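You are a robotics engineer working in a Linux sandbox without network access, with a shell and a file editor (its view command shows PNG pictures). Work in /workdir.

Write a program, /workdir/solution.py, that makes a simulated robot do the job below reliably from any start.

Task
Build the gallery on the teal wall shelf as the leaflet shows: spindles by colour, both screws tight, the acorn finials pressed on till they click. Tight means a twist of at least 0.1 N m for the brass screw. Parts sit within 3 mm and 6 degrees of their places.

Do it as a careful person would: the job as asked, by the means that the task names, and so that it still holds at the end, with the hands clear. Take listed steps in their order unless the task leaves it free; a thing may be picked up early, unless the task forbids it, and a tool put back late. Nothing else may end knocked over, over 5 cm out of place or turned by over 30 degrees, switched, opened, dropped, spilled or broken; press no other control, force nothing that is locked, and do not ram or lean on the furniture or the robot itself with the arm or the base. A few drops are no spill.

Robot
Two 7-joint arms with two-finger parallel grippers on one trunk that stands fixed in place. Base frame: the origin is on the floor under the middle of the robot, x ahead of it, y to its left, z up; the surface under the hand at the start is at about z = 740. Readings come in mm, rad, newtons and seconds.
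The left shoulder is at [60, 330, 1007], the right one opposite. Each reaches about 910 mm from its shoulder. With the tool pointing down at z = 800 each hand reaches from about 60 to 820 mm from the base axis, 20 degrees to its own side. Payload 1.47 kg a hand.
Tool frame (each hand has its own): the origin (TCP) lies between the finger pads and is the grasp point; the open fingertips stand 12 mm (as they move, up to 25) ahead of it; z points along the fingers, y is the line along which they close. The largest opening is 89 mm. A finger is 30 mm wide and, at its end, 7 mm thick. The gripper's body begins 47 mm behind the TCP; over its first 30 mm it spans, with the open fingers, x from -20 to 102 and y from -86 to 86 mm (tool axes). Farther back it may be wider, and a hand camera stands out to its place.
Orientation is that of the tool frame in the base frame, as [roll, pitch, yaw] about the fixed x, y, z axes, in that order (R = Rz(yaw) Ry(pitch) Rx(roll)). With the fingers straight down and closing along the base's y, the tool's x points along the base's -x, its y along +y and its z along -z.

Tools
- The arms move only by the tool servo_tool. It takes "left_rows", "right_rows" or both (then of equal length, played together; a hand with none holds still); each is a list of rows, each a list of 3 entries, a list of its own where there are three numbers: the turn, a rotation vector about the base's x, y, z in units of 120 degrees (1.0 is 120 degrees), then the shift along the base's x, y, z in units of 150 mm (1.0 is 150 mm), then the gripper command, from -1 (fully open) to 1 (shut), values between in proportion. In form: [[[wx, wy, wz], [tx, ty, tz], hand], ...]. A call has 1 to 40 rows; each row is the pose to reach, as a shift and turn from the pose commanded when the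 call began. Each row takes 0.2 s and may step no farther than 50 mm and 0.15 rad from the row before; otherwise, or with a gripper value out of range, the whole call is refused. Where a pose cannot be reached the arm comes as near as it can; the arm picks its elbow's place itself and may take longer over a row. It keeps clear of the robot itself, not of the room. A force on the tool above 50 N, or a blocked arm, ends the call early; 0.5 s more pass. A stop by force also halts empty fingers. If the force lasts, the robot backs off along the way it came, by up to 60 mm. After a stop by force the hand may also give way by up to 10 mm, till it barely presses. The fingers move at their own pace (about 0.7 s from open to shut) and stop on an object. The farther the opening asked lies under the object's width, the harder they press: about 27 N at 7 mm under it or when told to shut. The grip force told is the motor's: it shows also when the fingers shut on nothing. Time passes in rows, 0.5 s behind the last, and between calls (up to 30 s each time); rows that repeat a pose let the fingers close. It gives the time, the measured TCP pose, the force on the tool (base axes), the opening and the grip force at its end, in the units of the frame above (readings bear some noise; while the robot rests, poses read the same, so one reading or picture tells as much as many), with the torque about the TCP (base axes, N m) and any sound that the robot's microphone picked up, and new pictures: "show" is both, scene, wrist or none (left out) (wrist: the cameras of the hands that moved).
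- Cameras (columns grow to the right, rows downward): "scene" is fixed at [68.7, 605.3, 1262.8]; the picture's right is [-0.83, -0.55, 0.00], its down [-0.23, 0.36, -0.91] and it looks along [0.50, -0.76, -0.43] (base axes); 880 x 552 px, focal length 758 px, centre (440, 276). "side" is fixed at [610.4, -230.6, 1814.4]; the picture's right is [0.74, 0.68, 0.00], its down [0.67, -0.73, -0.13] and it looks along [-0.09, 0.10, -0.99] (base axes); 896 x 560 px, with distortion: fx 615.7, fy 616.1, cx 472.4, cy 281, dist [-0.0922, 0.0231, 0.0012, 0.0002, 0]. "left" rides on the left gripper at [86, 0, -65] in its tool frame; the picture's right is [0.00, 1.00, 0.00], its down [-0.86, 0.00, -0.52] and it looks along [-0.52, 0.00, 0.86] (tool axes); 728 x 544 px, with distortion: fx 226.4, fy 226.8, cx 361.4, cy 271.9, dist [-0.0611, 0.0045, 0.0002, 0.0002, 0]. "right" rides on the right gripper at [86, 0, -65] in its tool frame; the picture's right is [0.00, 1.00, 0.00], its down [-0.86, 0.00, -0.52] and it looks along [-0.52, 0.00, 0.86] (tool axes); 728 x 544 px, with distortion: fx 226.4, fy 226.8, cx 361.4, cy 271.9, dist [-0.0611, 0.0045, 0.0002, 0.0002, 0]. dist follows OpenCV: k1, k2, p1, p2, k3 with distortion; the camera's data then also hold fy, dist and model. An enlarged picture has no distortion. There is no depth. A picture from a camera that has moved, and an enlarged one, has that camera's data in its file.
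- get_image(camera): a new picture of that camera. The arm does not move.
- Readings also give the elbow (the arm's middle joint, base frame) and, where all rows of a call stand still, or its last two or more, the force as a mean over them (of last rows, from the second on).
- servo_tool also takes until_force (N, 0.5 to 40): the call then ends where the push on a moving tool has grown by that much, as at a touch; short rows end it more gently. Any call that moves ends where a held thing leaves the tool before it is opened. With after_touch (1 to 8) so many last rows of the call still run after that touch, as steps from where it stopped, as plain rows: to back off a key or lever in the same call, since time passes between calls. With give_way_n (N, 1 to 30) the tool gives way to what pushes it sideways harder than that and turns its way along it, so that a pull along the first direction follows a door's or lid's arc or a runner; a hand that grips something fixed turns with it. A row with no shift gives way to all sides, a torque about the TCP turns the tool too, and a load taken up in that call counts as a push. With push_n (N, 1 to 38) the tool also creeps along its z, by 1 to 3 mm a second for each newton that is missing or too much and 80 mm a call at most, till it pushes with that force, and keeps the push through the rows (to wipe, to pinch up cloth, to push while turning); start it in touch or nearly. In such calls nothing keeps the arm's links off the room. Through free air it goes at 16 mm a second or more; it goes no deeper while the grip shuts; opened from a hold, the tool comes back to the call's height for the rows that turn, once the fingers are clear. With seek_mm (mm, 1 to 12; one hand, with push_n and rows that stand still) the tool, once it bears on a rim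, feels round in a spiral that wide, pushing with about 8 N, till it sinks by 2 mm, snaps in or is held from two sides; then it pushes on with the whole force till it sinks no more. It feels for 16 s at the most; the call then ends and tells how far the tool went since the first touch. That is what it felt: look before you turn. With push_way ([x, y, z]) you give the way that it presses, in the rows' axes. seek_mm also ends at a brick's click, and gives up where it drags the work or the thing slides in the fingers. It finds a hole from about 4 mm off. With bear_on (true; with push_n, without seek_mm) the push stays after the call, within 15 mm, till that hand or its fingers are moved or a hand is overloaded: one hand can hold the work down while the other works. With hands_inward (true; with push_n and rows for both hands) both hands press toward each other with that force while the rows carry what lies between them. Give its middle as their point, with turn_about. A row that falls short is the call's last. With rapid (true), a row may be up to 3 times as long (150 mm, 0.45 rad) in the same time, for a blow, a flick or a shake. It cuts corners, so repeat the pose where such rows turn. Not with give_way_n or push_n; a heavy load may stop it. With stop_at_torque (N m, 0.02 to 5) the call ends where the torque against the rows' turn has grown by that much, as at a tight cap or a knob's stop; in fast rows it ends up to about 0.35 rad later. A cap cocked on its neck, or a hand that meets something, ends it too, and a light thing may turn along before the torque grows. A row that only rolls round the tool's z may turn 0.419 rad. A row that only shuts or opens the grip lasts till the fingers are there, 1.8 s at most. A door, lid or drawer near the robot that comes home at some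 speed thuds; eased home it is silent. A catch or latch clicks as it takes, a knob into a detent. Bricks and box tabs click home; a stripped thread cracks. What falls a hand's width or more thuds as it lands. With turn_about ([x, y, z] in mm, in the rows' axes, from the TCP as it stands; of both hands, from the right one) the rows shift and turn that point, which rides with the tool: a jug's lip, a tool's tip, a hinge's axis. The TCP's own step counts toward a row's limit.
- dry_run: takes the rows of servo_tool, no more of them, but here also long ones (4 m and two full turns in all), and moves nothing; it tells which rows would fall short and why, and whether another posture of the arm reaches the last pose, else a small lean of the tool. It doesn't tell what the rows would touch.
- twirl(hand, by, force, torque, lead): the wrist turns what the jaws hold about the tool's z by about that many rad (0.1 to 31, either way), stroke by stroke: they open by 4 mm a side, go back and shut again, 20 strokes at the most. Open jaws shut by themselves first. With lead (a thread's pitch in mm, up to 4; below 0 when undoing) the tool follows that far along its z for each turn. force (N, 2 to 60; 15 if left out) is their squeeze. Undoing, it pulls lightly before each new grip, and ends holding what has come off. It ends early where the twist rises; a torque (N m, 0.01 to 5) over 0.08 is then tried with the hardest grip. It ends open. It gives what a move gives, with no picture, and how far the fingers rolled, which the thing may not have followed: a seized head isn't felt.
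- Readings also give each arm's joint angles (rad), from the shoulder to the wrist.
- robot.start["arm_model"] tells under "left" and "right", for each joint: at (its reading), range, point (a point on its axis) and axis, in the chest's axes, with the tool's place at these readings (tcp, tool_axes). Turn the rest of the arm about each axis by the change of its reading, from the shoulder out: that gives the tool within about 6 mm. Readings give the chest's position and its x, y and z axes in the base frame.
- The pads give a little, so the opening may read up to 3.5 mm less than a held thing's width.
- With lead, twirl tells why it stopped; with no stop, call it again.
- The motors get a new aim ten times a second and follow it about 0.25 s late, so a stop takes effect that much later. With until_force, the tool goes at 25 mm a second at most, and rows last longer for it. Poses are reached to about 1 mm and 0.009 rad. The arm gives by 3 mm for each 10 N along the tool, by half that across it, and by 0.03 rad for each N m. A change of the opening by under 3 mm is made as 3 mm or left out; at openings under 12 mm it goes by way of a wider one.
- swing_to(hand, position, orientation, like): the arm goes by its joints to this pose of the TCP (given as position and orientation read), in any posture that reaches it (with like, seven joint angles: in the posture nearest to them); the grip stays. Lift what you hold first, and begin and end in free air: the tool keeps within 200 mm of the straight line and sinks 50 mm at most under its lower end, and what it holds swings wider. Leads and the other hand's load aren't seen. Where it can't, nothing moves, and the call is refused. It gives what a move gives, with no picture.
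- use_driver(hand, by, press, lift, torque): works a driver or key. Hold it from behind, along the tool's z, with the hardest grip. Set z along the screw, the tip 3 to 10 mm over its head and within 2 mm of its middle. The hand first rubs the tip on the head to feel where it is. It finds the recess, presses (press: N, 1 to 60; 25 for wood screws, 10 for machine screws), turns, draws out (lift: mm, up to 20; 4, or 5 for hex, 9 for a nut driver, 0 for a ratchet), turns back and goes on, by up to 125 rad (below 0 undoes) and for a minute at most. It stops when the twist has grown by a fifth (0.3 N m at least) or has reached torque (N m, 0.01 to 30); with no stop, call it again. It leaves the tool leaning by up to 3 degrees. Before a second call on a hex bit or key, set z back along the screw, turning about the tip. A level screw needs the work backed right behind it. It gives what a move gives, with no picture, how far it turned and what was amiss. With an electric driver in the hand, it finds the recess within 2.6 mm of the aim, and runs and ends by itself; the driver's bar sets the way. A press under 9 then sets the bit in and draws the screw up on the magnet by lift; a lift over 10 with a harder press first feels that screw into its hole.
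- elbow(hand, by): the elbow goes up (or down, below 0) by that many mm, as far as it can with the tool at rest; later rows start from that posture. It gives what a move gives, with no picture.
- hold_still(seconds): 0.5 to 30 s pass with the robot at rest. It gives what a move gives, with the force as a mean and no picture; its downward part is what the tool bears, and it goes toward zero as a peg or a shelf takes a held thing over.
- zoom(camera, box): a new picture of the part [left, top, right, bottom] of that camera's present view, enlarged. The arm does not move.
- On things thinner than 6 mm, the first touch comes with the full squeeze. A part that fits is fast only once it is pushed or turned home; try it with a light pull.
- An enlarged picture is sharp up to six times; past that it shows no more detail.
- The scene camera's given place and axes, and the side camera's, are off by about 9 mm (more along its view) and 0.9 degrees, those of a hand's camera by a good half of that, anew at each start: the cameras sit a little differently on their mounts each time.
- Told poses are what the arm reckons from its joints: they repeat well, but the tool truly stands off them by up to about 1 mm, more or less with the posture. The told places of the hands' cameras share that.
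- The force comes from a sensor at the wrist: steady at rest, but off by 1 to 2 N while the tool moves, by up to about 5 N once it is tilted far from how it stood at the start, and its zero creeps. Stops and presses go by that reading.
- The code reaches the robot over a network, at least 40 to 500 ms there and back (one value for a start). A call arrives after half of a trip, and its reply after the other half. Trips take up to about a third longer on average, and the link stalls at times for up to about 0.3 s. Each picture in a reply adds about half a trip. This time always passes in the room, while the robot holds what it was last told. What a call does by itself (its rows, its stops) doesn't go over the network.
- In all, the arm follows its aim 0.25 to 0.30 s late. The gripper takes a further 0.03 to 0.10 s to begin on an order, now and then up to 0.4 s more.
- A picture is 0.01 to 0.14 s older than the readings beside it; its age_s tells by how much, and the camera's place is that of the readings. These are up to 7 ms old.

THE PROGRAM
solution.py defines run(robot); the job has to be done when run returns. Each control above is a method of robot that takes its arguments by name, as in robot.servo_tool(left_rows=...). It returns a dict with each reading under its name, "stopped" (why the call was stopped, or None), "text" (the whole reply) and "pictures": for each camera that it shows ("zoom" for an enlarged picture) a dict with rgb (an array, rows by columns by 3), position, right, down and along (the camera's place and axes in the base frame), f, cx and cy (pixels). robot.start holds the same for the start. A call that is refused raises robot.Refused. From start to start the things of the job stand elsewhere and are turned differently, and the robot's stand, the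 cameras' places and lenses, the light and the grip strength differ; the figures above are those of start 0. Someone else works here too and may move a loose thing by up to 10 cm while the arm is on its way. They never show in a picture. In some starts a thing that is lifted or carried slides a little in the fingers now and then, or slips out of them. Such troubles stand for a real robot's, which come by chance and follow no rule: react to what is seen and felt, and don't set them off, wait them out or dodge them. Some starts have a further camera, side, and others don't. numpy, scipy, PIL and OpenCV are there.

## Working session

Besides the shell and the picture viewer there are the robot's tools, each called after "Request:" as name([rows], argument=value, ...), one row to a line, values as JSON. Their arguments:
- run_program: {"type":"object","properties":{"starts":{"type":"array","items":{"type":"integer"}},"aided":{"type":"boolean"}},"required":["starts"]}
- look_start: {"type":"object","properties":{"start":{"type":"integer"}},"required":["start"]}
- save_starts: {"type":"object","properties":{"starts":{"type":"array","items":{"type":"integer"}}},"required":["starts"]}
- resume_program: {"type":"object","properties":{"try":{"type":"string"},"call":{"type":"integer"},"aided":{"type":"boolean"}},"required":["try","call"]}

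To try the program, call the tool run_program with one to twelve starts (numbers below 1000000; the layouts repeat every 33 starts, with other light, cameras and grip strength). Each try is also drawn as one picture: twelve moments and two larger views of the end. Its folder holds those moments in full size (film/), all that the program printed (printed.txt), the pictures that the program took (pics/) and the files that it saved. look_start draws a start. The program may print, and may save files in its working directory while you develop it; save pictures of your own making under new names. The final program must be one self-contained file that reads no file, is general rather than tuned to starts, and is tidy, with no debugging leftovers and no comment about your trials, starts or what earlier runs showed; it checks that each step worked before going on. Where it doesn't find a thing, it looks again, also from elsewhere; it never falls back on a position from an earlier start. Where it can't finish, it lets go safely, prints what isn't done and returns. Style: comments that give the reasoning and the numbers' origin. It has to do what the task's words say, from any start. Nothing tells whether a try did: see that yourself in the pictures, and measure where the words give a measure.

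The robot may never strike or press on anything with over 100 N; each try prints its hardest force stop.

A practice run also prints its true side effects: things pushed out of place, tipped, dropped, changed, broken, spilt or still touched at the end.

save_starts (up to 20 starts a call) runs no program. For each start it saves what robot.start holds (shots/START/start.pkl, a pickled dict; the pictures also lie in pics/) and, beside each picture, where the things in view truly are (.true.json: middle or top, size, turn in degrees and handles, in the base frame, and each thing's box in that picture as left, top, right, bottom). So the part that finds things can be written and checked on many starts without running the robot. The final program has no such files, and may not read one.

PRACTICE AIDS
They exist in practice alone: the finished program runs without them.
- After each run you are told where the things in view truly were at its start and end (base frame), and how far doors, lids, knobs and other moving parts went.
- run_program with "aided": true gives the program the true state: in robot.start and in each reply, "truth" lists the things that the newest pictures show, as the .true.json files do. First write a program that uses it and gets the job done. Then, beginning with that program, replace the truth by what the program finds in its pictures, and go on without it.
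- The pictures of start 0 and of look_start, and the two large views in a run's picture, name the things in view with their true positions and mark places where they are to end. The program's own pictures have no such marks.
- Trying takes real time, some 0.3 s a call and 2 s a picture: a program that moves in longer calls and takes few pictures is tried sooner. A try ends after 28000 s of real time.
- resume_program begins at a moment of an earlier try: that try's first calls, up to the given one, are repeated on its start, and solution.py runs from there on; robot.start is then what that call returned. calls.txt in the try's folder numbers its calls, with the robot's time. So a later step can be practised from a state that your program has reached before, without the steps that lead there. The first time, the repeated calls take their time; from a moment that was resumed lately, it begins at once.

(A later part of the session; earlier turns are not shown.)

```bash
cd /workdir; cat src/d_arm.py
```

```text
# ---------------------------------------------------------------------------------------------
# The arms
# ---------------------------------------------------------------------------------------------

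# The links with all joints at 0 and the joints' ranges, from robot.start["arm_model"].
UPPER_ARM, FOREARM, WRIST = np.array([[52.5, 0, 293.0], [-77.5, 0, 342.5], [-76.0, 0, 246.8]])
JOINT_LOW = np.array([-3.054, -2.024, -3.054, -0.052, -3.054, -1.658, -3.054])
JOINT_HIGH = np.array([3.054, 2.059, 3.054, 3.159, 3.054, 3.106, 3.054])
STRETCHED = np.arctan2(52.5, 293.0) + np.arctan2(77.5, 342.5)  # the elbow joint with the arm straight
FULL_OPENING = 88.8


class Mount:
    """One hand's calibration: its camera's error, the arm's against the other arm, and the colour gains."""

    def __init__(self, gains):
        self.correction, self.offset, self.gains = np.eye(4), np.zeros(3), gains


_hand_points = {}


def hand_points(opening):
    """Points all over the hand (tool frame), and the gap that each is to keep from other things.

    The finger plates must work right down on a surface, so they are modelled closely, round corners
    and all; the rest is known less well and keeps more room.
    """
    key = round(opening)
    if key not in _hand_points:
        plates, links = finger_solids(opening)
        fine = plates.skin(4.1)
        corner = np.array([FINGER_HALF_WIDTH, finger_tip(opening)]) - FINGER_CORNER
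        beyond = np.stack([np.abs(fine[:, 0]), fine[:, 2]], 1) - corner
        sharp = (beyond > 0).all(1)
        fine[sharp, 0] -= 0.3 * FINGER_CORNER * np.sign(fine[sharp, 0])
        fine[sharp, 2] -= 0.3 * FINGER_CORNER
        groups = [(fine, 0.0), (links.skin(8), 2.0), (HAND_BODY.skin(14), 5.0)]
        _hand_points[key] = (np.concatenate([g for g, _ in groups]),
                             np.concatenate([np.full(len(g), gap) for g, gap in groups]))
    return _hand_points[key]


def hand_room(pose, opening, solids):
    """How much room the hand has at this pose, beyond the gaps it should keep."""
    points, gaps = hand_points(opening)
    near = solids.near(apply(pose, (20, 0, -90)), 190)
    return float((near.distance(apply(pose, points)) - gaps).min())


class Arm:
    """One arm: its kinematics, its moves and its camera. Poses are in the frame common to both arms."""

    def __init__(self, robot, name):
        self.robot, self.name = robot, name
        self.side = 1 if name == "left" else -1
        self.shoulder = np.array(robot.start["arm_model"][name]["point"][0]) + robot.start["chest position"]
        self.lens = robot.start["pictures"][name]
        self.mount = Mount(white_balance(self.lens["rgb"]))
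        self.reading = self.reply = robot.start
        self.aim = self.told_pose  # the pose last commanded, from which servo rows count
        self.grip = FULL_OPENING  # the opening last commanded
        self.load = np.zeros((0, 3))  # points of what the hand holds, in the tool frame
        self.camera = inverse(self.told_pose) @ camera_pose(self.lens)

    # ----- readings

    def value(self, what):
        return np.array(self.reading[f"{self.name}_{what}"], float)

    @property
    def told_pose(self):
        return frame(Rotation.from_euler("xyz", self.value("orientation")).as_matrix(), self.value("position"))

    @property
    def pose(self):
        return shifted(self.told_pose, self.mount.offset)

    @property
    def joints(self):
        return self.value("joint angles")

    @property
    def opening(self):
        return float(self.value("gripper_width"))

    # ----- kinematics

    def forward(self, q):
        """The tool's pose at these joint angles, and the places of elbow and wrist."""
        s = -self.side
        upper = rz(s * q[0]) @ ry(q[1]) @ rz(s * q[2])
        fore = upper @ ry(q[3])
        last = fore @ rz(s * q[4]) @ ry(q[5])
        elbow = self.shoulder + self.mount.offset + upper @ UPPER_ARM
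        wrist = elbow + fore @ FOREARM
        return frame(last @ rz(s * q[6] + np.pi), wrist + last @ WRIST), elbow, wrist

    def postures(self, pose):
        """Joint angles that reach the pose, in closed form for each of many angles of the last joint."""
        s = -self.side
        q7 = np.linspace(JOINT_LOW[6], JOINT_HIGH[6], 120)
        last = pose[:3, :3] @ rz(-np.pi - s * q7)
        reach = pose[:3, 3] - last @ WRIST - self.shoulder - self.mount.offset
        a, b = np.linalg.norm(UPPER_ARM), np.linalg.norm(FOREARM)
        bend = ((reach ** 2).sum(1) - a * a - b * b) / (2 * a * b)
        q4 = np.arccos(np.clip(bend, -1, 1)) + STRETCHED
        seen = ry(-q4) @ UPPER_ARM + FOREARM  # shoulder to wrist, in the forearm's frame
        # The forearm lies square to joint 6, at a known angle to the line from shoulder to wrist.
        hinge = last[:, :, 1]
        flat = reach - hinge * (reach * hinge).sum(1, keepdims=True)
        cos = seen[:, 2] / np.linalg.norm(flat, axis=1)
        ok = (np.abs(bend) < 1) & (np.abs(cos) < 1)
        q4, q7, last, reach, seen, hinge, flat, cos = (v[ok] for v in (q4, q7, last, reach, seen, hinge, flat, cos))
        found = []
        for swivel in (1, -1):
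            z = unit(flat) * cos[:, None] + swivel * np.cross(hinge, unit(flat)) * np.sqrt(1 - cos ** 2)[:, None]
            x = (reach - seen[:, 2:] * z) / seen[:, :1]
            fore = np.stack([x, np.cross(z, x), z], -1)
            upper, wrist = fore @ ry(-q4), fore.transpose(0, 2, 1) @ last
            q5, q6 = np.arctan2(-wrist[:, 0, 1], wrist[:, 1, 1]), np.arctan2(-wrist[:, 2, 0], wrist[:, 2, 2])
            for lean in (1, -1):
                q1 = np.arctan2(lean * upper[:, 1, 2], lean * upper[:, 0, 2])
                q2 = lean * np.arccos(np.clip(upper[:, 2, 2], -1, 1))
                q3 = np.arctan2(lean * upper[:, 2, 1], -lean * upper[:, 2, 0])
                found.append(np.stack([s * q1, q2, s * q3, q4, s * q5, q6, q7], 1))
        found = np.concatenate(found)
        return found[((found > JOINT_LOW + 0.06) & (found < JOINT_HIGH - 0.06)).all(1)]

    @staticmethod
    def strain(q):
        """How awkward postures are: elbow swung out or low, arm stretched or folded, joints near their ends."""
        q = np.atleast_2d(q)
        ends = np.maximum(0.35 - np.minimum(q - JOINT_LOW, JOINT_HIGH - q), 0).sum(1)
        return (0.6 * np.abs(q[:, 2]) + 0.25 * np.abs(q[:, 4]) + 0.5 * np.maximum(np.abs(q[:, 0]) - 1.0, 0) + 6 * ends
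                + 4 * np.maximum(STRETCHED + 0.5 - q[:, 3], 0) + 0.5 * np.maximum(1.9 - q[:, 3], 0)
                + 3 * np.maximum(-0.5 - q[:, 5], 0))

    def posture(self, pose, near=None, pull=0.15):
        """The easiest posture for the pose and its cost; `pull` is the price of a radian away from `near`."""
        q = self.postures(pose)
        if not len(q):
            return None, np.inf
        cost = self.strain(q)
        if near is not None:
            cost = cost + pull * np.linalg.norm(q - near, axis=1)
        return q[cost.argmin()], float(cost.min())

    def link_room(self, q, solids):
        """Room about the forearm and wrist (50 mm in radius), also from the hand's own camera."""
        pose, elbow, wrist = self.forward(q)
        share = np.linspace(0, 1, 9)[:, None]
        forearm = elbow + share * (wrist - elbow)
        points = np.vstack([forearm, wrist + share[::2] * (apply(pose, (0, 0, -230)) - wrist)])
        to_camera = np.linalg.norm(forearm - apply(pose, (94, 0, -79)), axis=1).min() - 75
        return min(float(solids.distance(points).min()) - 55, to_camera)

    # ----- moves

    def call(self, control, **arguments):
        try:
            self.reply = getattr(self.robot, control)(**arguments)
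        except self.robot.Refused as refusal:
            raise Refusal(f"{control} was refused: {refusal}") from None
        self.reading = {**self.reading, **self.reply}
        if len(self.load) and self.opening < 4:  # no part is that thin
            self.load, self.aim = np.zeros((0, 3)), self.told_pose
            raise Trouble(f"a part has slipped out of the {self.name} hand")
        return self.reply

    def servo(self, poses, **options):
        """Leads the tool through the poses, one a row; tells whether something ended the call early."""
        rows = []
        for pose in poses:
            told = shifted(pose, -self.mount.offset)
            rows.append([(turn_between(self.aim, told) / (120 * DEG)).tolist(),
                         ((told[:3, 3] - self.aim[:3, 3]) / 150).tolist(), 1 - 2 * self.grip / FULL_OPENING])
        stopped = self.call("servo_tool", **{f"{self.name}_rows": rows}, **options)["stopped"]
        self.aim = self.told_pose if stopped or "push_n" in options else told
        return bool(stopped)

    @property
    def aimed(self):
        return shifted(self.aim, self.mount.offset)

    def line(self, goal, step=35.0, **options):
        """A straight move with `step` mm a row; tells whether it was ended early."""
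        start = self.aimed
        count = np.ceil(max(np.linalg.norm(goal[:3, 3] - start[:3, 3]) / step,
                            np.linalg.norm(turn_between(start, goal)) / 0.13, 1))
        count = int(min(count, 40))
        return self.servo([blend(start, goal, (i + 1) / count) for i in range(count)], **options)

    def move(self, goal, step=35.0, **options):
        """A straight move that has to arrive."""
        for _ in range(2):
            if self.line(goal, step, **options):
                break
            if np.linalg.norm(self.pose[:3, 3] - goal[:3, 3]) + 100 * np.linalg.norm(turn_between(self.pose, goal)) < 4:
                return
            self.aim = self.told_pose
        raise Trouble(f"the {self.name} hand did not arrive: {self.reply['stopped'] or 'out of reach'}")

    def rise(self, height, step=15.0):
        self.move(shifted(self.aimed, height * UP), step)

        self.grip = float(np.clip(opening, 0, FULL_OPENING))
        self.servo([self.aimed])

    def swing(self, q, splits=3):
        """A move by the joints. The robot turns down some long ones, which then go in halves."""
        told = shifted(self.forward(q)[0], -self.mount.offset)
        try:
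            self.call("swing_to", hand=self.name, position=told[:3, 3].tolist(), like=q.tolist(),
                      orientation=Rotation.from_matrix(told[:3, :3]).as_euler("xyz").tolist())
        except Refusal:
            if not splits:
                raise
            self.swing((self.joints + q) / 2, splits - 1)
            return self.swing(q, splits - 1)
        self.aim = self.told_pose if self.reply["stopped"] else told
        if self.reply["stopped"]:
            raise Trouble(f"the {self.name} arm was stopped: {self.reply['stopped']}")

    def go_over(self, pose, q, solids):
        """Travels to a pose that lies a little above the one for which posture q was planned."""
        q = self.posture(pose, q, pull=2)[0]
        if q is None:
            raise Trouble(f"the {self.name} hand cannot get there")
        self.travel(pose, q, solids)

    def room(self, pose, solids):
        """The room of the hand and of its load at this pose."""
        opening = self.opening if len(self.load) else self.grip
        return min(hand_room(pose, opening, solids), float(solids.distance(apply(pose, self.load)).min(initial=1e4)))

    def line_is_clear(self, start, goal, solids, margin):
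        """Whether a straight move keeps the margin, or at least the room that its tighter end has."""
        count = int(max(np.linalg.norm(goal[:3, 3] - start[:3, 3]) / 12,
                        np.linalg.norm(turn_between(start, goal)) / 0.1)) + 2
        rooms = [self.room(blend(start, goal, share), solids) for share in np.linspace(0, 1, count)]
        return min(rooms) >= min(margin, rooms[0] - 0.5, rooms[-1] - 0.5)

    def follow(self, start, goal, q):
        """The posture in which a straight move from posture q ends, or None if the arm cannot make it."""
        count = int(max(np.linalg.norm(goal[:3, 3] - start[:3, 3]) / 40,
                        np.linalg.norm(turn_between(start, goal)) / 0.2)) + 2
        for share in np.linspace(0, 1, count)[1:]:
            options = self.postures(blend(start, goal, share))
            if not len(options):
                return None
            # With the upper arm near upright, joints 1 and 3 can stand in for each other.
            change = options - q
            size = np.abs(change[:, [1, 3, 5, 6]]).sum(1) + np.abs(change[:, 0] + change[:, 2]) + 0.3 * np.abs(change[:, 2])
            if size.min() > 1.3:
                return None
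            q = options[size.argmin()]
        return q

    def raised(self, pose, q, level):
        """The pose lifted to that level, drawn in toward the shoulder as far as reach demands."""
        if pose[2, 3] >= level:
            return pose, q
        inward = unit((self.shoulder - pose[:3, 3]) * (1, 1, 0))
        for draw in (0, 20, 45, 80):
            high = shifted(pose, (level - pose[2, 3]) * UP + draw * inward)
            q_high = self.follow(pose, high, q)
            if q_high is not None and (q_high[3] > STRETCHED + 0.25 or draw == 80):
                return high, q_high
        return None, None

    def swings(self, q_start, q_end):
        """Postures along a joint move, so close that swing_to's own limits leave each leg as it is."""
        path = np.array([self.forward(q)[0][:3, 3] for q in np.linspace(q_start, q_end, 9)])
        bulge = np.linalg.norm(path - np.linspace(path[0], path[-1], 9), axis=1).max()
        if bulge < 120 and path[:, 2].min() > min(path[0, 2], path[-1, 2]) - 30:
            return [q_end]
        middle = (q_start + q_end) / 2
        return self.swings(q_start, middle) + self.swings(middle, q_end)

    def travel(self, goal, q_goal, solids, margin=14.0):
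        """Goes to a pose in free air: straight if that is short and clear, else up, by the joints, and down."""
        start, q_start = self.aimed, self.joints
        if np.linalg.norm(turn_between(start, goal)) < 0.8 and np.linalg.norm(goal[:3, 3] - start[:3, 3]) < 200:
            q = self.follow(start, goal, q_start)
            if (q is not None and self.strain(q)[0] < self.strain(q_goal)[0] + 0.7
                    and self.line_is_clear(start, goal, solids, margin)):
                return self.move(goal)
        lowest = min(start[2, 3], goal[2, 3])
        for level in lowest + np.array([0, 25, 50, 80, 110, 150, 200, 260]):
            (up, q_up), (over, q_over) = self.raised(start, q_start, level), self.raised(goal, q_goal, level)
            if up is None or over is None:
                continue
            path = np.linspace(q_up, q_over, int(np.abs(q_over - q_up).max() / 0.05) + 3)
            if (all(self.room(self.forward(q)[0], solids) > margin and self.link_room(q, solids) > 0 for q in path)
                    and self.line_is_clear(start, up, solids, 4) and self.line_is_clear(over, goal, solids, 4)):
                if up is not start:
                    self.move(up)
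                for q in self.swings(q_up, q_over):
                    self.swing(q)
                if over is not goal:
                    self.move(goal)
                return None
        raise Trouble(f"no free way for the {self.name} hand")

    # ----- the camera

    def eye_pose(self, pose):
        return pose @ self.camera @ self.mount.correction

    def look(self, points):
        """An enlarged picture that takes in these points, as far as the camera's field allows.

        The camera's place is reckoned from the tool's, which is read once the arm has settled. The
        place told with the picture has an offset of its own, which would not turn with the hand.
        """
        self.call("hold_still", seconds=0.5)
        local = apply(inverse(self.eye_pose(self.pose)), points)
        flat = np.clip(local[:, :2] / np.maximum(local[:, 2:], 1), -1.8, 1.8)
        square = (flat ** 2).sum(1, keepdims=True)
        k1, k2 = self.lens["dist"][:2] if self.lens.get("dist") is not None else (0, 0)
        pixels = flat * (1 + k1 * square + k2 * square ** 2) * self.lens["f"] + (self.lens["cx"], self.lens["cy"])
        size = np.array(self.lens["rgb"].shape[1::-1], float)
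        low, high = np.clip(pixels.min(0), 0, size), np.clip(pixels.max(0), 0, size)
        half = size / 2 * np.clip(1.1 * ((high - low) / size).max(), 1 / 6, 1)  # six times is the last sharp step
        middle = np.clip((low + high) / 2, half, size - half)
        reply = self.call("zoom", camera=self.name, box=np.r_[middle - half, middle + half].tolist())
        return View(reply["pictures"]["zoom"], self)

    def look_at(self, centre, radius):
        return self.look(centre + radius * np.vstack([self.eye_pose(self.pose)[:3, :2].T * s for s in (1, -1)]))

    def lookout(self, eye, target, solids, yaws=np.arange(24) * 15 * DEG, near=None):
        """The easiest pose, and posture, that has the camera at `eye` and the target clear of the fingers."""
        options = []
        for yaw, off_axis in itertools.product(yaws, (12 * DEG, 0.0, 24 * DEG)):
            # The fingers come into the picture 10 degrees below its middle, so the target goes above that.
            along = unit(target - eye)
            right = unit(np.cross(along, -(rz(yaw) @ EX)) * -1)
            camera = frame(np.stack([right, np.cross(along, right), along], 1) @ turn(-off_axis * EX), eye)
            pose = camera @ inverse(self.camera @ self.mount.correction)
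            q, cost = self.posture(pose, self.joints if near is None else near, pull=0.35)
            if q is not None:
                options.append((cost + 2 * abs(off_axis - 12 * DEG), pose, q))
        for _, pose, q in sorted(options, key=lambda option: option[0]):
            if self.room(pose, solids) > 15 and self.link_room(q, solids) > 0:
                return pose, q
        return None, None

    def look_from_above(self, target, height, solids, **options):
        """Brings the camera over the target, or as nearly so as the arm can."""
        inward = unit((self.shoulder - target) * (1, 1, 0))
        for lean, rise in itertools.product((0, 0.15, 0.3, 0.5), (1, 1.3)):
            pose, q = self.lookout(target + rise * height * (UP + lean * inward), target, solids, **options)
            if pose is not None:
                return self.travel(pose, q, solids)
        raise Trouble(f"the {self.name} camera cannot get over that place")

    def park(self, solids):
        """Out to its own side, clear of the other arm and of the work."""
        pose = frame(tool_axes(self.side * 60 * DEG), self.shoulder + (230, self.side * 290, 20))
        if np.linalg.norm(self.pose[:3, 3] - pose[:3, 3]) > 30:
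            self.travel(pose, self.posture(pose)[0], solids)
```

```bash
cd /workdir; cat src/e_calib.py src/f_world.py
```

```text
# ---------------------------------------------------------------------------------------------
# Finding the shelf and calibrating on it
# ---------------------------------------------------------------------------------------------

TEAL = (-0.73, 0.07, 0.0), (0.25, 0.2, 1.5)


def unknown_ground(top=TABLE_GUESS + 120):
    """Stands in for the table and all that is on it while nothing has been seen yet."""
    return box((250, 1500), (-1500, 1500), (top - 200, top))


def find_shelf(view):
    """A first pose of the shelf: the largest teal patch, then the best place for its edges there."""
    height = TABLE_GUESS + BOARD_THICKNESS + SHELF_HEIGHT
    plan = Plan([view], (view.eye[0] + 100, view.eye[1], height), 500, 4)
    patches = blobs(plan.likeness(TEAL) > 0.2)
    if not patches or len(patches[0]) * plan.step ** 2 < 15000:  # its top face is 35000 square mm
        return None
    (x, y), (a, b), angle = cv2.minAreaRect(plan.grid[tuple(patches[0].T)][:, :2].astype(np.float32))
    plan = Plan([view], (x, y, height), 290, 1.5)
    guesses = [frame(rz(angle * DEG + (a > b) * np.pi / 2 + flip + twist), (x, y, height)) @ frame(origin=(-32, 0, 0))
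               for flip in (0, np.pi) for twist in np.arange(-6, 6.1, 1) * DEG]
    score, pose = plan.search(SHELF, guesses, 60, pieces=200)[0]
    return pose if score > 0.25 else None


def leaning_pose(arm, tip, back, solids):
    """The most upright pose, and its posture, whose z axis points at `tip` from `back` mm away."""
    yaw = azimuth(tip - arm.shoulder)
    for tilt in np.arange(0, 41, 5) * DEG:
        axes = tool_axes(yaw, tilt)
        pose = frame(axes, tip - back * axes[:, 2])
        q, _ = arm.posture(pose)
        if q is not None and q[3] > STRETCHED + 0.3 and arm.link_room(q, solids) > 0:
            return pose, q
    raise Trouble(f"the shelf is out of the {arm.name} hand's reach")


def fingertip_height(pose, opening):
    """The height of the fingers' lowest point, for one pose or many."""
    x, y, z, height = np.moveaxis(pose[..., 2, :], -1, 0)
    sideways = (FINGER_HALF_WIDTH - FINGER_CORNER) * np.abs(x) + (opening / 2 + 7) * np.abs(y)
    return height + (finger_tip(opening) - FINGER_CORNER) * z - FINGER_CORNER - sideways


def sightings(views, shelf):
    """For each view that shows the shelf well: the view, points of the shelf's edges, and their pixels."""
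    pivot, found = shelf[:3, 3], []
    guesses = [turned(shelf, twist * UP, pivot) @ frame(origin=(0, 0, lift))
               for twist in np.arange(-3, 3.1, 1) * DEG for lift in (-7, 0, 7)]
    for view in views:
        _, pose = Plan([view], pivot, 270, 1.2).search(SHELF, guesses, 35, pieces=200)[0]
        for reach in (4, 2):
            pose = fit(SHELF, pose, [view], (10, 10, 10, 0.03, 0.03, 0.03), reach)
        share, length = agreement(SHELF, pose, [view])
        if share > 0.6 and length > 400:
            points = view.outline(SHELF, pose)[0][::5]
            found.append((view, apply(inverse(pose), points), view.project(points)))
    return found


def solve_mount(rolled, others, shelf):
    """Fits the camera's correction and the shelf's place to sightings of the shelf.

    The `rolled` ones differ by a roll of the hand only, so they share the arm's error. They leave
    two things open: the camera's place along the tool, which the shelf's given height settles, and
    its turn about the tool, which the `others` settle; each of those has an error of its own.
    """
    mount, pivot = rolled[0][0].mount, shelf[:3, 3]
    spread = np.r_[6, 6, 6, 0.012, 0.012, 0.012, 20, 20, 0.05, np.tile([0.7, 0.7, 0.7, 0.002, 0.002, 0.002], len(others))]

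    def misfit(state):
        x = state * spread
        mount.correction = frame(turn(x[3:6]), x[:3])
        errors = np.vstack([np.zeros((len(rolled), 6)), x[9:].reshape(-1, 6)])
        pose, parts = placed(x), [state]
        for (view, points, pixels), error in zip(rolled + others, errors):
            seen = view.project(apply(shifted(turned(pose, error[3:], view.eye), error[:3]), points))
            parts.append((seen - pixels).ravel() * 4 / np.sqrt(len(points)))  # a whole fit is good to 1/4 px
        return np.concatenate(parts)

    def placed(x):
        return shifted(turned(shelf, x[8] * UP, pivot), np.r_[x[6:8], 0])

    state = least_squares(misfit, np.zeros(len(spread))).x
    if np.sum(misfit(state) ** 2) > 400:
        raise Trouble("the calibration does not fit its own pictures")
    return placed(state * spread)


def calibrate(arm, shelf):
    """Calibrates a hand's camera on the shelf and gives the shelf's pose as this arm reckons it.

    Rolling the last joint alone swings the camera round the tool's axis and leaves the rest of the
    arm, and so its error, as it is. A touch with the fingertips adds the height.
    """
    ground = unknown_ground(shelf[2, 3] + 75)
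    nearer_end = np.sign((arm.shoulder - shelf[:3, 3]) @ shelf[:3, 1])
    _, q = leaning_pose(arm, apply(shelf, (10, 66 * nearer_end, 0)), 150, ground)
    rolls, views = [-2.3, -0.77, 0.77, 2.3], []
    for roll in rolls[::1 if arm.joints[6] < 0 else -1]:
        q = np.r_[q[:6], roll]
        pose = arm.forward(q)[0]
        arm.swing(q) if views else arm.travel(pose, q, ground, margin=5)
        views.append(arm.look(apply(shelf, SHELF.points * (1.3, 1.15, 1))))
    rolled = sightings(views, shelf)
    if len(rolled) < 3:
        raise Trouble("the shelf was not seen well enough to calibrate on it")
    shelf = solve_mount(rolled, [], shelf)

    # Between the holes and the backboard the top face is flat, and no loose part can stand there.
    arm.grip = 20.0
    pose, q = leaning_pose(arm, apply(shelf, (28, 66 * nearer_end, 0)), 25, Solids())
    pose = shifted(pose, (shelf[2, 3] - fingertip_height(pose, arm.grip)) * UP)
    high, q = arm.raised(pose, q, pose[2, 3] + 110)
    arm.travel(high, q, ground, margin=5)
    arm.move(shifted(pose, 14 * UP))
    if not arm.line(shifted(pose, -14 * UP), 3, until_force=3):
        raise Trouble("the fingertips did not find the shelf's top")
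    shelf = shifted(shelf, (fingertip_height(arm.pose, arm.opening) - shelf[2, 3]) * UP)
    arm.grip = FULL_OPENING
    arm.move(high)

    views = []
    for end in (-0.6 * nearer_end, nearer_end):
        arm.look_from_above(apply(shelf, (-20, 150 * end, 0)), 270, ground)
        views.append(arm.look(apply(shelf, SHELF.points * (1.2, 1.1, 1))))
    return solve_mount(rolled, sightings(views, shelf), shelf)


# ---------------------------------------------------------------------------------------------
# What is where
# ---------------------------------------------------------------------------------------------

class Kind:
    """A sort of thing: its shape, its colour, how many there are, and how it can rest.

    `rests` gives in degrees each tilt, and the turn about the vertical after which it looks the same again.
    """

    def __init__(self, name, shape, colour, count, rests):
        self.name, self.shape, self.colour, self.count = name, shape, colour, count
        self.rests = [(tilt * DEG, period * DEG) for tilt, period in rests.items()]

    def resting(self, tilt, yaw, place):
        """The pose with the thing's middle over the place and its lowest point at the place's height."""
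        pose = frame(rz(yaw) @ ry(tilt))
        middle, lowest = apply(pose, self.shape.middle), apply(pose, self.shape.points)[:, 2].min()
        return shifted(pose, place - np.r_[middle[:2], lowest])


# Colours are log tones after the white balance, as a middle and a spread, read off the parts under
# many lights. The ferrule also rests aslant on the board's edge.
CREAM = (0.02, -0.11, 0.4), (0.08, 0.13, 0.27)
WHITE = (-0.02, 0.04, 0.4), (0.1, 0.15, 0.2)
FERRULES = Kind("ferrule", FERRULE, WHITE, 5, {0: 1, 90: 180, 37: 360})
POSTS = Kind("post", POST, CREAM, 2, {0: 90, 90: 360})
FINIALS = Kind("finial", FINIAL, CREAM, 2, {0: 1, 95: 360, 68: 360, 122: 360})
SCREWS = Kind("screw", SCREW, ((0.22, -1.0, 0), (0.17, 0.52, 9)), 2, {0: 1, 83: 360, 60: 360, 106: 360})
BLUE = Kind("blue spindle", SPINDLE, ((-0.12, 0.32, 0), (0.17, 0.19, 9)), 2, {0: 1, 90: 360})
ORANGE = Kind("orange spindle", SPINDLE, ((0.52, -0.35, 0), (0.16, 0.15, 9)), 2, {0: 1, 90: 360})
YELLOW = Kind("yellow spindle", SPINDLE, ((0.2, -0.92, 0), (0.13, 0.4, 9)), 1, {0: 1, 90: 360})
SMALL_KINDS = (POSTS, BLUE, ORANGE, YELLOW, FERRULES, FINIALS, SCREWS)
RAILS = Kind("rail", RAIL, ((0.28, -0.4, 0), (0.09, 0.14, 9)), 1, {0: 180})
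DRIVERS = Kind("screwdriver", DRIVER, None, 1, {86: 360})
LEAFLETS = Kind("leaflet", LEAFLET, None, 1, {30: 360})
LONG_KINDS = (RAILS, DRIVERS, LEAFLETS)
POSSIBLE, SURE = 0.5, 2.0  # merits: a part well seen rates 3 to 7, chance likenesses in wood and shadow under 1.5
NUDGE = 120.0  # someone else may move a thing by 100 mm


class Thing:
    def __init__(self, kind, pose):
        self.kind, self.shape, self.pose = kind, kind.shape, pose
        self.share = self.merit = 0.0  # how well the pictures bear it out
        self.seat = None  # where it has been built in
        self.set_aside = False  # whether it has been put down on a spare spot

    @property
    def middle(self):
        return apply(self.pose, self.shape.middle)

    @property
    def core(self):
        return apply(self.pose, self.shape.core)

    @property
    def top(self):
        return apply(self.pose, self.shape.points)[:, 2].max()

    @property
    def solids(self):
        return self.shape.solids.moved(self.pose)


class World:
    """The table, the board, the shelf and the things about them, as far as the pictures have shown them."""

    def __init__(self, shelf):
        self.shelf, self.board, self.things = shelf, None, []
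        self.board_top = shelf[2, 3] - SHELF_HEIGHT
        self.table = self.board_top - BOARD_THICKNESS

    @property
    def fixed(self):
        table = box((250, 1500), (-1500, 1500), (self.table - 200, self.table))
        return table + BOARD.solids.moved(self.board) + SHELF.solids.moved(self.shelf)

    def solids(self, *without):
        return sum((thing.solids for thing in self.things if thing not in without), self.fixed)

    def loose(self, kind):
        return [thing for thing in self.things if thing.kind is kind and thing.seat is None]

    def beyond_board(self, point):
        """How far outside the board's edge the point lies; below 0 over the board."""
        return float((np.abs(apply(inverse(self.board), point)[:2]) - BOARD.high[:2]).max())

    def floors(self, kind, tilt, point):
        """The heights on which a thing with its middle about there could rest at that tilt."""
        beyond, slack = self.beyond_board(point), 0.7 * kind.shape.radius
        if abs(np.sin(2 * tilt)) > 0.4:  # aslant: leaning on the board's edge, its lower end on the table
            return [self.table] if -slack < beyond < 2 * slack else []
        if tilt == 0 and kind.shape is SPINDLE:  # it hangs in its rack by the collar
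            return [self.board_top + 1.2] * (beyond < 0)
        floors = [self.table] * (beyond > -slack) + [self.board_top] * (beyond < slack)
        if tilt > 0 or kind.shape in (FERRULE, FINIAL):  # the others stand only in the holes of blocks and shelf
            fixed = self.fixed
            over = (np.abs(fixed.local(point[None])[:, 0, :2]) < fixed.halves[:, :2]).all(1)
            tops = (fixed.poses[:, 2, 3] + fixed.halves[:, 2])[over]
            floors += [top for top in tops if self.board_top + 5 < top < self.board_top + 30]
        return floors

    def can_rest(self, thing):
        """Whether the pose is a possible one: not inside the board, nor hanging in the air beside it."""
        points = apply(thing.pose, thing.shape.points)
        if points[:, 2].min() > self.table + 5:
            return self.beyond_board(thing.middle) < 4
        gap = BOARD.solids.moved(self.board).distance(points).min()
        aslant = abs(thing.pose[2, 2] * np.linalg.norm(thing.pose[2, :2])) > 0.2
        return -3.5 < gap < (3.5 if aslant else np.inf)

    @staticmethod
    def spread(thing):
        """How far a first guess at a resting thing may be off: little in height and tilt, unless it leans."""
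        aslant = abs(thing.pose[2, 2] * np.linalg.norm(thing.pose[2, :2])) > 0.2 and thing.kind is not LEAFLETS
        return (4, 4, 0.6, 0.1, 0.1, 0.3) if aslant else (4, 4, 0.15, 0.005, 0.005, 0.3)

    def find_board(self, views):
        centre = shifted(self.shelf, -SHELF_HEIGHT * UP)
        guesses = [centre @ frame(rz(yaw), (0, 0, -BOARD_THICKNESS)) for yaw in np.arange(-10, 10.1, 0.5) * DEG]
        _, pose = Plan(views, centre[:3, 3], 560, 3).search(BOARD, guesses, 100, pieces=200)[0]
        for reach in (5, 2):
            pose = fit(BOARD, pose, views, (5, 5, 0.01, 1e-4, 1e-4, 0.02), reach)
        if agreement(BOARD, pose, views, tolerance=1.5)[0] < 0.4:
            raise Trouble("the board was not seen")
        self.board = pose

    def judge(self, thing, views, reach=2.5):
        """Fits the thing to the views and rates it by how much of its outline fits and by its colour."""
        others = self.solids(thing).near(thing.middle, thing.shape.radius + 100)
        thing.pose = fit(thing.shape, thing.pose, views, self.spread(thing), reach, others=others)
        thing.share, length = agreement(thing.shape, thing.pose, views, others, tolerance=0.5)
        colour = max(self.colour_fit(thing.kind, thing.pose, views, others), 0)
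        thing.merit = max(thing.share - 0.45, 0) * np.sqrt(min(length, 150)) * colour ** 0.7
        log_thing(thing, length, colour)
        return thing

    @staticmethod
    def colour_fit(kind, pose, views, others):
        """How well the thing has its colour, less a penalty where that colour goes on beyond its outline."""
        if kind.colour is None:
            return 1.0
        core, fits = apply(pose, kind.shape.core), []
        for view in views:
            shown = core[view.shows(core) & ~(view.hand + others).hide(core, view.eye)]
            if len(shown) > 3:
                inside = likeness(sample(view.tone, view.project(shown)[None])[0], kind.colour)
                pixels = view.project(apply(pose, kind.shape.points))
                ways = rz(np.arange(32) * np.pi / 16)[:, :2, 0]
                halo = pixels[(pixels @ ways.T).argmax(0)] + 3 * view.scale(core[0]) * ways
                halo = np.vstack([halo + share * (np.roll(halo, 1, 0) - halo) for share in (0, 0.25, 0.5, 0.75)])
                lengths = np.tile(np.linalg.norm(halo[:32] - np.roll(halo[:32], 1, 0), axis=1), 4)
                outside = np.average(likeness(sample(view.tone, halo[None])[0], kind.colour), weights=lengths)
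                fits.append(np.percentile(inside, 65) - 2 * outside)
        return max(fits, default=0.0)

    def seeds(self, view, kind):
        """Pixels about which the picture has a patch of this kind's colour."""
        scale = view.f / (view.eye[2] - self.board_top)
        patch = cv2.GaussianBlur(likeness(view.tone, kind.colour), (0, 0), 3 * scale)
        peaks = (patch >= cv2.dilate(patch, np.ones((int(20 * scale),) * 2))) & (patch > 0.27)
        return np.argwhere(peaks)[:, ::-1].astype(float)

    def identify(self, view, pixel, kinds):
        """The thing of one of these kinds that best explains the picture about that pixel, if any does."""
        trials = []
        for kind in kinds:
            shape, radius = kind.shape, 0.8 * kind.shape.radius
            for tilt, period in kind.rests:
                rise = apply(kind.resting(tilt, 0, np.zeros(3)), shape.middle)[2]
                for floor in self.floors(kind, tilt, view.onto(pixel[None], self.board_top + rise)[0]):
                    centre = view.onto(pixel[None], floor + rise)[0]
                    plan = Plan([view], centre, radius + 1.3 * shape.radius, 1.0)
                    if plan.strength.max((1, 2)).min() < 0.3:  # every part has clear edges in most directions
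                        continue
                    first = kind.resting(tilt, 0, centre - rise * UP)
                    guesses = [turned(first, yaw * UP, centre) for yaw in np.arange(0, period, 4 / min(shape.radius, 30))]
                    found = [(score, Thing(kind, pose)) for score, pose in plan.search(shape, guesses, radius, kind.colour)]
                    found = [(score, thing) for score, thing in found[:12] if score > 0.15 and self.can_rest(thing)]
                    other_way = [f for f in found if f[1].pose[:2, 2] @ found[0][1].pose[:2, 2] < 0]
                    trials += found[:1] + other_way[:1]
        judged = [self.judge(thing, [view]) for _, thing in sorted(trials, key=lambda trial: -trial[0])[:6]]
        return max(filter(self.can_rest, judged), key=lambda thing: thing.merit, default=None)

    def find_small(self, views, doubtful=()):
        """Adds the small things that the views show and that are not known for sure yet."""
        seeds = []
        for view, kind in itertools.product(views, SMALL_KINDS):
            pixels = self.seeds(view, kind)
            for pixel, point in zip(pixels, view.onto(pixels, self.board_top)):
                seeds.append((angle_between(view.eye - point, UP), view, pixel, point, kind))
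        tried, doubtful = [], list(doubtful)
        for _, view, pixel, point, kind in sorted(seeds, key=lambda seed: seed[0]):  # steep sights first
            known = sum((thing.solids.grown(3) for thing in self.things), view.hand)
            if known.hide(point[None] - 5 * unit(view.eye - point), view.eye)[0]:
                continue
            if any(other is view and np.linalg.norm(point - place) < 8 for other, place in tried):
                continue
            tried.append((view, point))
            near = {seed[4].colour for seed in seeds if seed[1] is view and np.linalg.norm(seed[3] - point) < 12}
            if near & {CREAM, WHITE}:  # the light can make either look like the other
                near |= {CREAM, WHITE}
            thing = self.identify(view, pixel, [k for k in SMALL_KINDS if k.colour in near])
            if thing is not None and thing.merit > POSSIBLE and self.has_room_for(thing):
                (self.things if thing.merit > SURE else doubtful).append(thing)
        for thing in sorted(doubtful, key=lambda thing: -thing.merit):
            if sum(other.kind is thing.kind for other in self.things) < thing.kind.count and self.has_room_for(thing):
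                self.things.append(thing)

    def has_room_for(self, thing):
        return all((other.solids.distance(thing.core) < 0).mean() < 0.15 for other in self.things)

    def find_long(self, kind, views, centre, radius):
        """Looks for one of the long things within the radius of that place; it replaces the one known."""
        floor = self.table if kind is LEAFLETS else self.board_top
        place = np.r_[centre[:2], floor]
        (tilt, period), = kind.rests
        yaws = np.arange(0, period, 3.5 / kind.shape.radius)
        if kind is LEAFLETS:  # it faces the robot, and the board's long edges must not pass for its foot
            plan = Plan(views, place, radius + kind.shape.radius, 2.5, BOARD.solids.moved(self.board).grown(8))
            yaws = yaws[yaws < np.pi / 2] - np.pi / 4
        else:
            plan = Plan(views, place + 16 * UP, radius + kind.shape.radius, 2.5)
        found = plan.search(kind.shape, [kind.resting(tilt, yaw, place) for yaw in yaws], radius, kind.colour)
        old = self.loose(kind)
        self.things = [thing for thing in self.things if thing not in old]
        best = max((self.judge(self.judge(Thing(kind, pose), views, 5), views) for _, pose in found[:3]),
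                   key=lambda thing: thing.share)
        self.things += [best] if best.share > 0.5 else old

    def in_sight(self, thing, view):
        """The share of the thing that lies in the picture with nothing known in front of it."""
        core = thing.core[self.fixed.distance(thing.core) > 0]
        return float((view.shows(core, 12) & ~(view.hand + self.solids(thing)).hide(core, view.eye)).mean())

    def observe(self, views):
        """Checks the loose things that these views take in, and adds what is new in them."""
        doubtful = []
        for thing in [thing for thing in self.things if thing.seat is None]:
            sights = [self.in_sight(thing, view) for view in views]
            if thing.kind in LONG_KINDS:
                if max(sights) > 0.3 and self.judge(thing, views).share < 0.5:
                    self.find_long(thing.kind, views, thing.middle, NUDGE)
            elif max(sights) > 0.85 and self.judge(thing, [views[np.argmax(sights)]], 4).merit < SURE:
                self.things.remove(thing)
                doubtful += [thing] if thing.merit > POSSIBLE else []
        self.find_small(views, doubtful)
```

```bash
cd /workdir; cat src/g_plan.py
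```

```text
# ---------------------------------------------------------------------------------------------
# Choosing hand and grip
# ---------------------------------------------------------------------------------------------

class Hold:
    """A grip across a part's axis: `width` lies between the pads along the stretch `zone` of that axis.

    `faces` lists in degrees the turns about the axis that give the same grip; a turned part has any.
    `leans` lists the angles between the fingers and the axis that are worth trying.
    """

    def __init__(self, width, zone, faces=None, price=0.0, leans=(0, 15, 30, 45, 60, 68, 75, 90, 105, -15, -30)):
        self.width, self.zone, self.price, self.leans = width, zone, price, np.array(leans) * DEG
        self.faces = None if faces is None else np.array(faces) * DEG

    def bases(self, shape, pose):
        """The frames from which `grips` count, one for each way round that the part can be taken."""
        level = np.arctan2(pose[2, 1], pose[2, 0] + 1e-3)
        spins = level + np.arange(24) * 15 * DEG if self.faces is None else self.faces
        return [pose @ frame(rz(spin)) for spin in spins]

    def squared(self, shape, held):
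        """The part's pose in the tool frame once the pads have centred it and laid it flat against them."""
        centre = apply(held, np.mean(self.zone) * UP)
        across = unit(held[1, :3] * (1, 1, 0)) if self.faces is None else np.round(held[1, :3])
        across = held[:3, :3] @ across
        held = turned(held, unit(np.cross(across, EY)) * angle_between(across, EY), centre)
        return shifted(held, -centre[1] * EY)

    @functools.lru_cache(None)
    def grips(self, lean):
        """The costs and tool poses of the grips with the fingers at this lean to the axis, cheapest first."""
        axes, tip = tool_axes(0, lean), finger_tip(self.width)
        across, along = (v.ravel() for v in np.meshgrid(np.arange(-18, 18.1, 1.5), np.arange(-8, 24.1, 0.75)))
        poses = np.tile(frame(axes), (len(across), 1, 1))
        poses[:, :3, 3] = np.mean(self.zone) * UP - np.stack([across, 0 * across, tip - along], 1) @ axes.T
        x, _, z = ((np.linspace(*self.zone, 12)[:, None] * UP - poses[:, None, :3, 3]) @ axes).T
        depth = np.minimum(FINGER_HALF_WIDTH - np.abs(x), np.minimum(tip - z, z - tip + PAD_LENGTH))
        # The part should lie well inside the pads, but not so deep that the hand is in its way.
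        costs = self.price + 3 * (1 - np.clip(depth / 5, 0, 1).mean(0)) + 0.015 * np.abs(across) + 0.01 * np.abs(along - 14)
        firm = np.flatnonzero(((depth > 2).mean(0) > 0.1) & (depth.max(0) > 2.5))
        firm = firm[costs[firm].argsort()]
        return costs[firm], poses[firm]


class EndHold(Hold):
    """A grip on both ends of a lying part, for where a wall leaves no room at its side."""

    def bases(self, shape, pose):
        yaws = azimuth(pose[:3, 2]) + np.array([0.5, -0.5]) * np.pi
        return [frame(rz(yaw), apply(pose, shape.middle)) for yaw in yaws if abs(pose[2, 2]) < 0.2]

    def squared(self, shape, held):
        return shifted(held, -apply(held, shape.middle)[1] * EY)


# The first hold of each part is the one in which it is built in; the others only serve to move it.
HOLDS = {
    POST: [Hold(22, (58, 85), faces=(0, 90, 180, 270)), Hold(22, (20, 80), faces=(0, 90, 180, 270))],
    FERRULE: [Hold(22, (0, FERRULE_HEIGHT)), EndHold(FERRULE_HEIGHT, (-4, 8), price=2)],
    SPINDLE: [Hold(18, (44, 52))],
    RAIL: [Hold(24, (0, RAIL_HEIGHT), faces=(90, 270))],
    SCREW: [Hold(10.8, (SHANK, 26)), EndHold(SCREW_LENGTH, (0, 1.5), price=2)],
    FINIAL: [Hold(21.2, (0, 8.7)), EndHold(29, (-3, 0), price=1)],
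    DRIVER: [Hold(33, (145, 165), leans=[75])]}
# The tilts in degrees at which each can be put down. A ferrule let go at under 57 tips onto its face.
LAID_DOWN = {POST: [90], FERRULE: [0, 35, 90], SPINDLE: [90], RAIL: [0], SCREW: [83], FINIAL: [0, 95], DRIVER: []}
SLACK = 4.0  # a side, when the fingers let go


class Seat:
    """A part's place. `entry` is how far over its end position its foot meets the rim; a bare spot has none."""

    def __init__(self, kind, pose, entry=0.0):
        self.kind, self.pose, self.entry = kind, pose, entry
        # The finial's rim is the screw's head, which is narrower than the fingers stand apart.
        self.floor = apply(pose, kind.shape.points)[:, 2].min() + entry * (kind is not FINIALS)
        self.rim = pose[:3, 3] + entry * UP
        self.thing = None
        self.tight = False  # for a screw


class Errand:
    """One part's way: the hand, the tool's poses and postures at both ends, and the opening to come with."""

    def __init__(self, arm, thing, hold, cost, pick, place):
        self.arm, self.thing, self.hold, self.cost = arm, thing, hold, cost
        self.pick, self.q_pick, self.opening = pick
        self.seat, self.place, self.q_place = place
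        self.held = None  # the part's pose in the tool frame, while the hand has it


def widened(solids, margin):
    """Grown sideways only, since the fingers have to come close to what a thing rests on."""
    level = np.sqrt(1 - np.minimum(solids.poses[:, 2, :3] ** 2, 1))
    return Solids(solids.poses, solids.halves + margin * level, solids.drums)


def ways_to_hold(arm, hold, shape, poses, lean, skew, near=None):
    """The bases of the part at these poses that the arm reaches, each with its cost and its pose's index."""
    found = []
    for index, pose in enumerate(poses):
        for base in hold.bases(shape, pose):
            tool = base @ hold.grips(lean)[1][0]
            # The fingers must close nearly level and not point up, and the camera must not be slung under them.
            if abs(tool[2, 1]) < skew and tool[2, 2] < 0.3 and tool[2, 0] > -0.72:
                tilt = np.arctan2(tool[2, 0], -tool[2, 2])
                cost = arm.posture(tool, near, pull=0.06)[1] + max(0.5 * tilt, -1.2 * tilt) + 4 * abs(tool[2, 1])
                found.append((cost, base, index))
    return sorted((way for way in found if way[0] < np.inf), key=lambda way: way[0])


def reachable(arm, pose, solids):
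    """A posture for the pose from which the hand can also go straight up, or None."""
    q, _ = arm.posture(pose)
    if q is not None and arm.link_room(q, solids) > 0 and arm.follow(pose, shifted(pose, 60 * UP), q) is not None:
        return q
    return None


def first_clear(poses, opening, solids):
    """The index of the first pose at which the hand has room, or None."""
    points, gaps = hand_points(opening)
    solids, left = solids.near(apply(poses[0], (20, 0, -90)), 220), np.arange(len(poses))
    while len(left):
        room = solids.distance(apply(poses[left[0]], points)) - gaps
        worst = room.argmin()
        if room[worst] > 0.8:
            return left[0]
        # The same point of the hand rules out most of the other poses at little cost.
        left = left[solids.distance(poses[left, :3, :3] @ points[worst] + poses[left, :3, 3]) - gaps[worst] > 0.81]
    return None


def hidden_share(arm, tool, points, solids):
    """How many of the points other things hide from the camera while the hand is just above this pose."""
    hidden = solids.hide(points[solids.distance(points) > 0], arm.eye_pose(tool)[:3, 3] + 5 * UP)
    return hidden.sum() / max(len(hidden), 1)


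def best_pick(arm, thing, width, costs, grips, ways, solids):
    """The cheapest grip that has room: its cost, the grip, and the tool's pose, posture and opening."""
    best = np.inf, None, None
    for crowding, gap, margin in ((0, 6, 5), (0.7, 4, 2.5), (2, 2.5, 1)):
        around = widened(solids, margin) + thing.solids
        for base_cost, base, _ in ways:
            within = base_cost + crowding + costs < best[0]
            i = first_clear(base @ grips[within], width + 2 * gap, around) if within.any() else None
            q = None if i is None else reachable(arm, base @ grips[i], solids)
            if q is not None:
                pose = base @ grips[i]
                cost = base_cost + crowding + costs[i] + 2 * hidden_share(arm, pose, thing.core, solids)
                best = min(best, (cost, grips[i], (pose, q, width + 2 * gap)), key=lambda option: option[0])
    return best


def best_place(arm, seats, width, grip, ways, solids):
    """The cheapest way to bring that grip to one of the seats: its cost, and the seat, pose and posture."""
    best = np.inf, None
    for crowding, margin in ((0, 5), (0.7, 2)):
        around = widened(solids, margin)
        for base_cost, base, index in ways:
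            seat, pose = seats[index], base @ grip
            if base_cost + crowding < best[0] and hand_room(pose, width + 2 * SLACK, around) > 0.8:
                q, lift = reachable(arm, pose, solids), (seat.entry + 3) * UP
                sights = np.vstack([apply(seat.pose, seat.kind.shape.core) + lift, seat.rim + UP + circle(11, 24)])
                hidden = hidden_share(arm, shifted(pose, lift), sights, solids)
                if q is not None and base_cost + crowding + 5 * hidden < best[0]:
                    best = base_cost + crowding + 5 * hidden, (seat, pose, q)
    return best


def plan_errand(arms, thing, holds, seats, solids):
    """The cheapest way to take the thing to one of the seats in one grip, or None."""
    shape, options, best = thing.shape, [], None
    poses = [thing.pose] + [thing.pose @ frame(ry(np.pi), FERRULE_HEIGHT * UP)] * (shape is FERRULE)  # either end up
    plumb = np.round(angle_between(thing.pose[:3, 2], UP) / DEG) * DEG  # the lean with the fingers straight down
    for arm, hold, lean in [(arm, hold, lean) for arm in arms for hold in holds for lean in {*hold.leans, plumb}]:
        picks = ways_to_hold(arm, hold, shape, poses, lean, 0.3, arm.joints)
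        places = ways_to_hold(arm, hold, shape, [seat.pose for seat in seats], lean, 0.1) if picks else []
        if places:
            costs, grips = hold.grips(lean)
            _, base, index = places[0]
            high = fingertip_height(base @ grips, hold.width) > seats[index].floor + 1.3
            if high.any():
                options.append((picks[0][0] + costs[high][0] + places[0][0], arm, hold, costs[high], grips[high], picks, places))
    for least, arm, hold, costs, grips, picks, places in sorted(options, key=lambda option: option[0]):
        if best is not None and least > best.cost:
            break
        pick_cost, grip, pick = best_pick(arm, thing, hold.width, costs, grips, picks, solids)
        if pick is not None:
            place_cost, place = best_place(arm, seats, hold.width, grip, places, solids)
            if place is not None and (best is None or pick_cost + place_cost < best.cost):
                best = Errand(arm, thing, hold, pick_cost + place_cost, pick, place)
    return best


def spare_seats(world, thing):
    """Poses on a free spot of the board, near the robot, where the thing can be put down and taken anew."""
    grid = np.stack(np.meshgrid(np.arange(-125, 126, 25), np.arange(-350, 351, 25), [BOARD_THICKNESS]), -1)
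    spots = apply(world.board, grid.reshape(-1, 3))
    solids = world.solids(thing)
    room = solids.distances(spots + 8 * UP)[solids.poses[:, 2, 3] > world.board_top].min(0) - thing.shape.radius
    spot = spots[(np.linalg.norm(spots[:, :2] - (480, 0), axis=1) / 100 + np.maximum(50 - room, 0) / 8).argmin()]
    return [[Seat(thing.kind, thing.kind.resting(tilt * DEG, yaw, spot))
             for yaw in (np.arange(12) * 30 * DEG if tilt > 0 or thing.shape is RAIL else [0])]
            for tilt in LAID_DOWN[thing.shape]]


def plan(arms, thing, seats, world):
    """An errand to one of the seats or, if no good grip serves at both ends, to a spare spot on the way."""
    solids = world.solids(thing)
    direct = plan_errand(arms, thing, HOLDS[thing.shape][:1], seats, solids)
    if direct is not None and (direct.cost < 6.5 or thing.set_aside):
        return direct
    found = [direct]
    for spots in spare_seats(world, thing):
        errand = plan_errand(arms, thing, HOLDS[thing.shape], spots, solids)
        if errand is not None:
            errand.cost += 2.5 + 4 * (thing.shape is FERRULE) * (1 - errand.seat.pose[2, 2])  # on its side it may roll
            found.append(errand)
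    return min(filter(None, found), key=lambda errand: errand.cost, default=None)


def leaflet_steps(shelf):
    """The seats in the leaflet's order; within one step the order is free."""
    row, ends = PITCH * np.arange(-2, 3), (-POST_Y, POST_Y)
    post_top = POST_LENGTH - TENON
    rail_top = post_top + RAIL_HEIGHT

    def seats(kinds, ys, z, entry):
        return [Seat(kind, shelf @ frame(origin=(0, y, z)), entry) for kind, y in zip(itertools.cycle(kinds), ys)]

    return [seats([POSTS], ends, -TENON, TENON),
            seats([FERRULES], row, -RECESS, RECESS),
            seats([BLUE, ORANGE, YELLOW, ORANGE], row, FERRULE_HEIGHT - RECESS - SPINDLE_PIN, SPINDLE_PIN),
            seats([RAILS], [0], post_top, 7),
            seats([SCREWS], ends, post_top - THREAD_START, RAIL_HEIGHT + THREAD_START),
            seats([FINIALS], ends, rail_top, SCREW_LENGTH - SHANK)]
```

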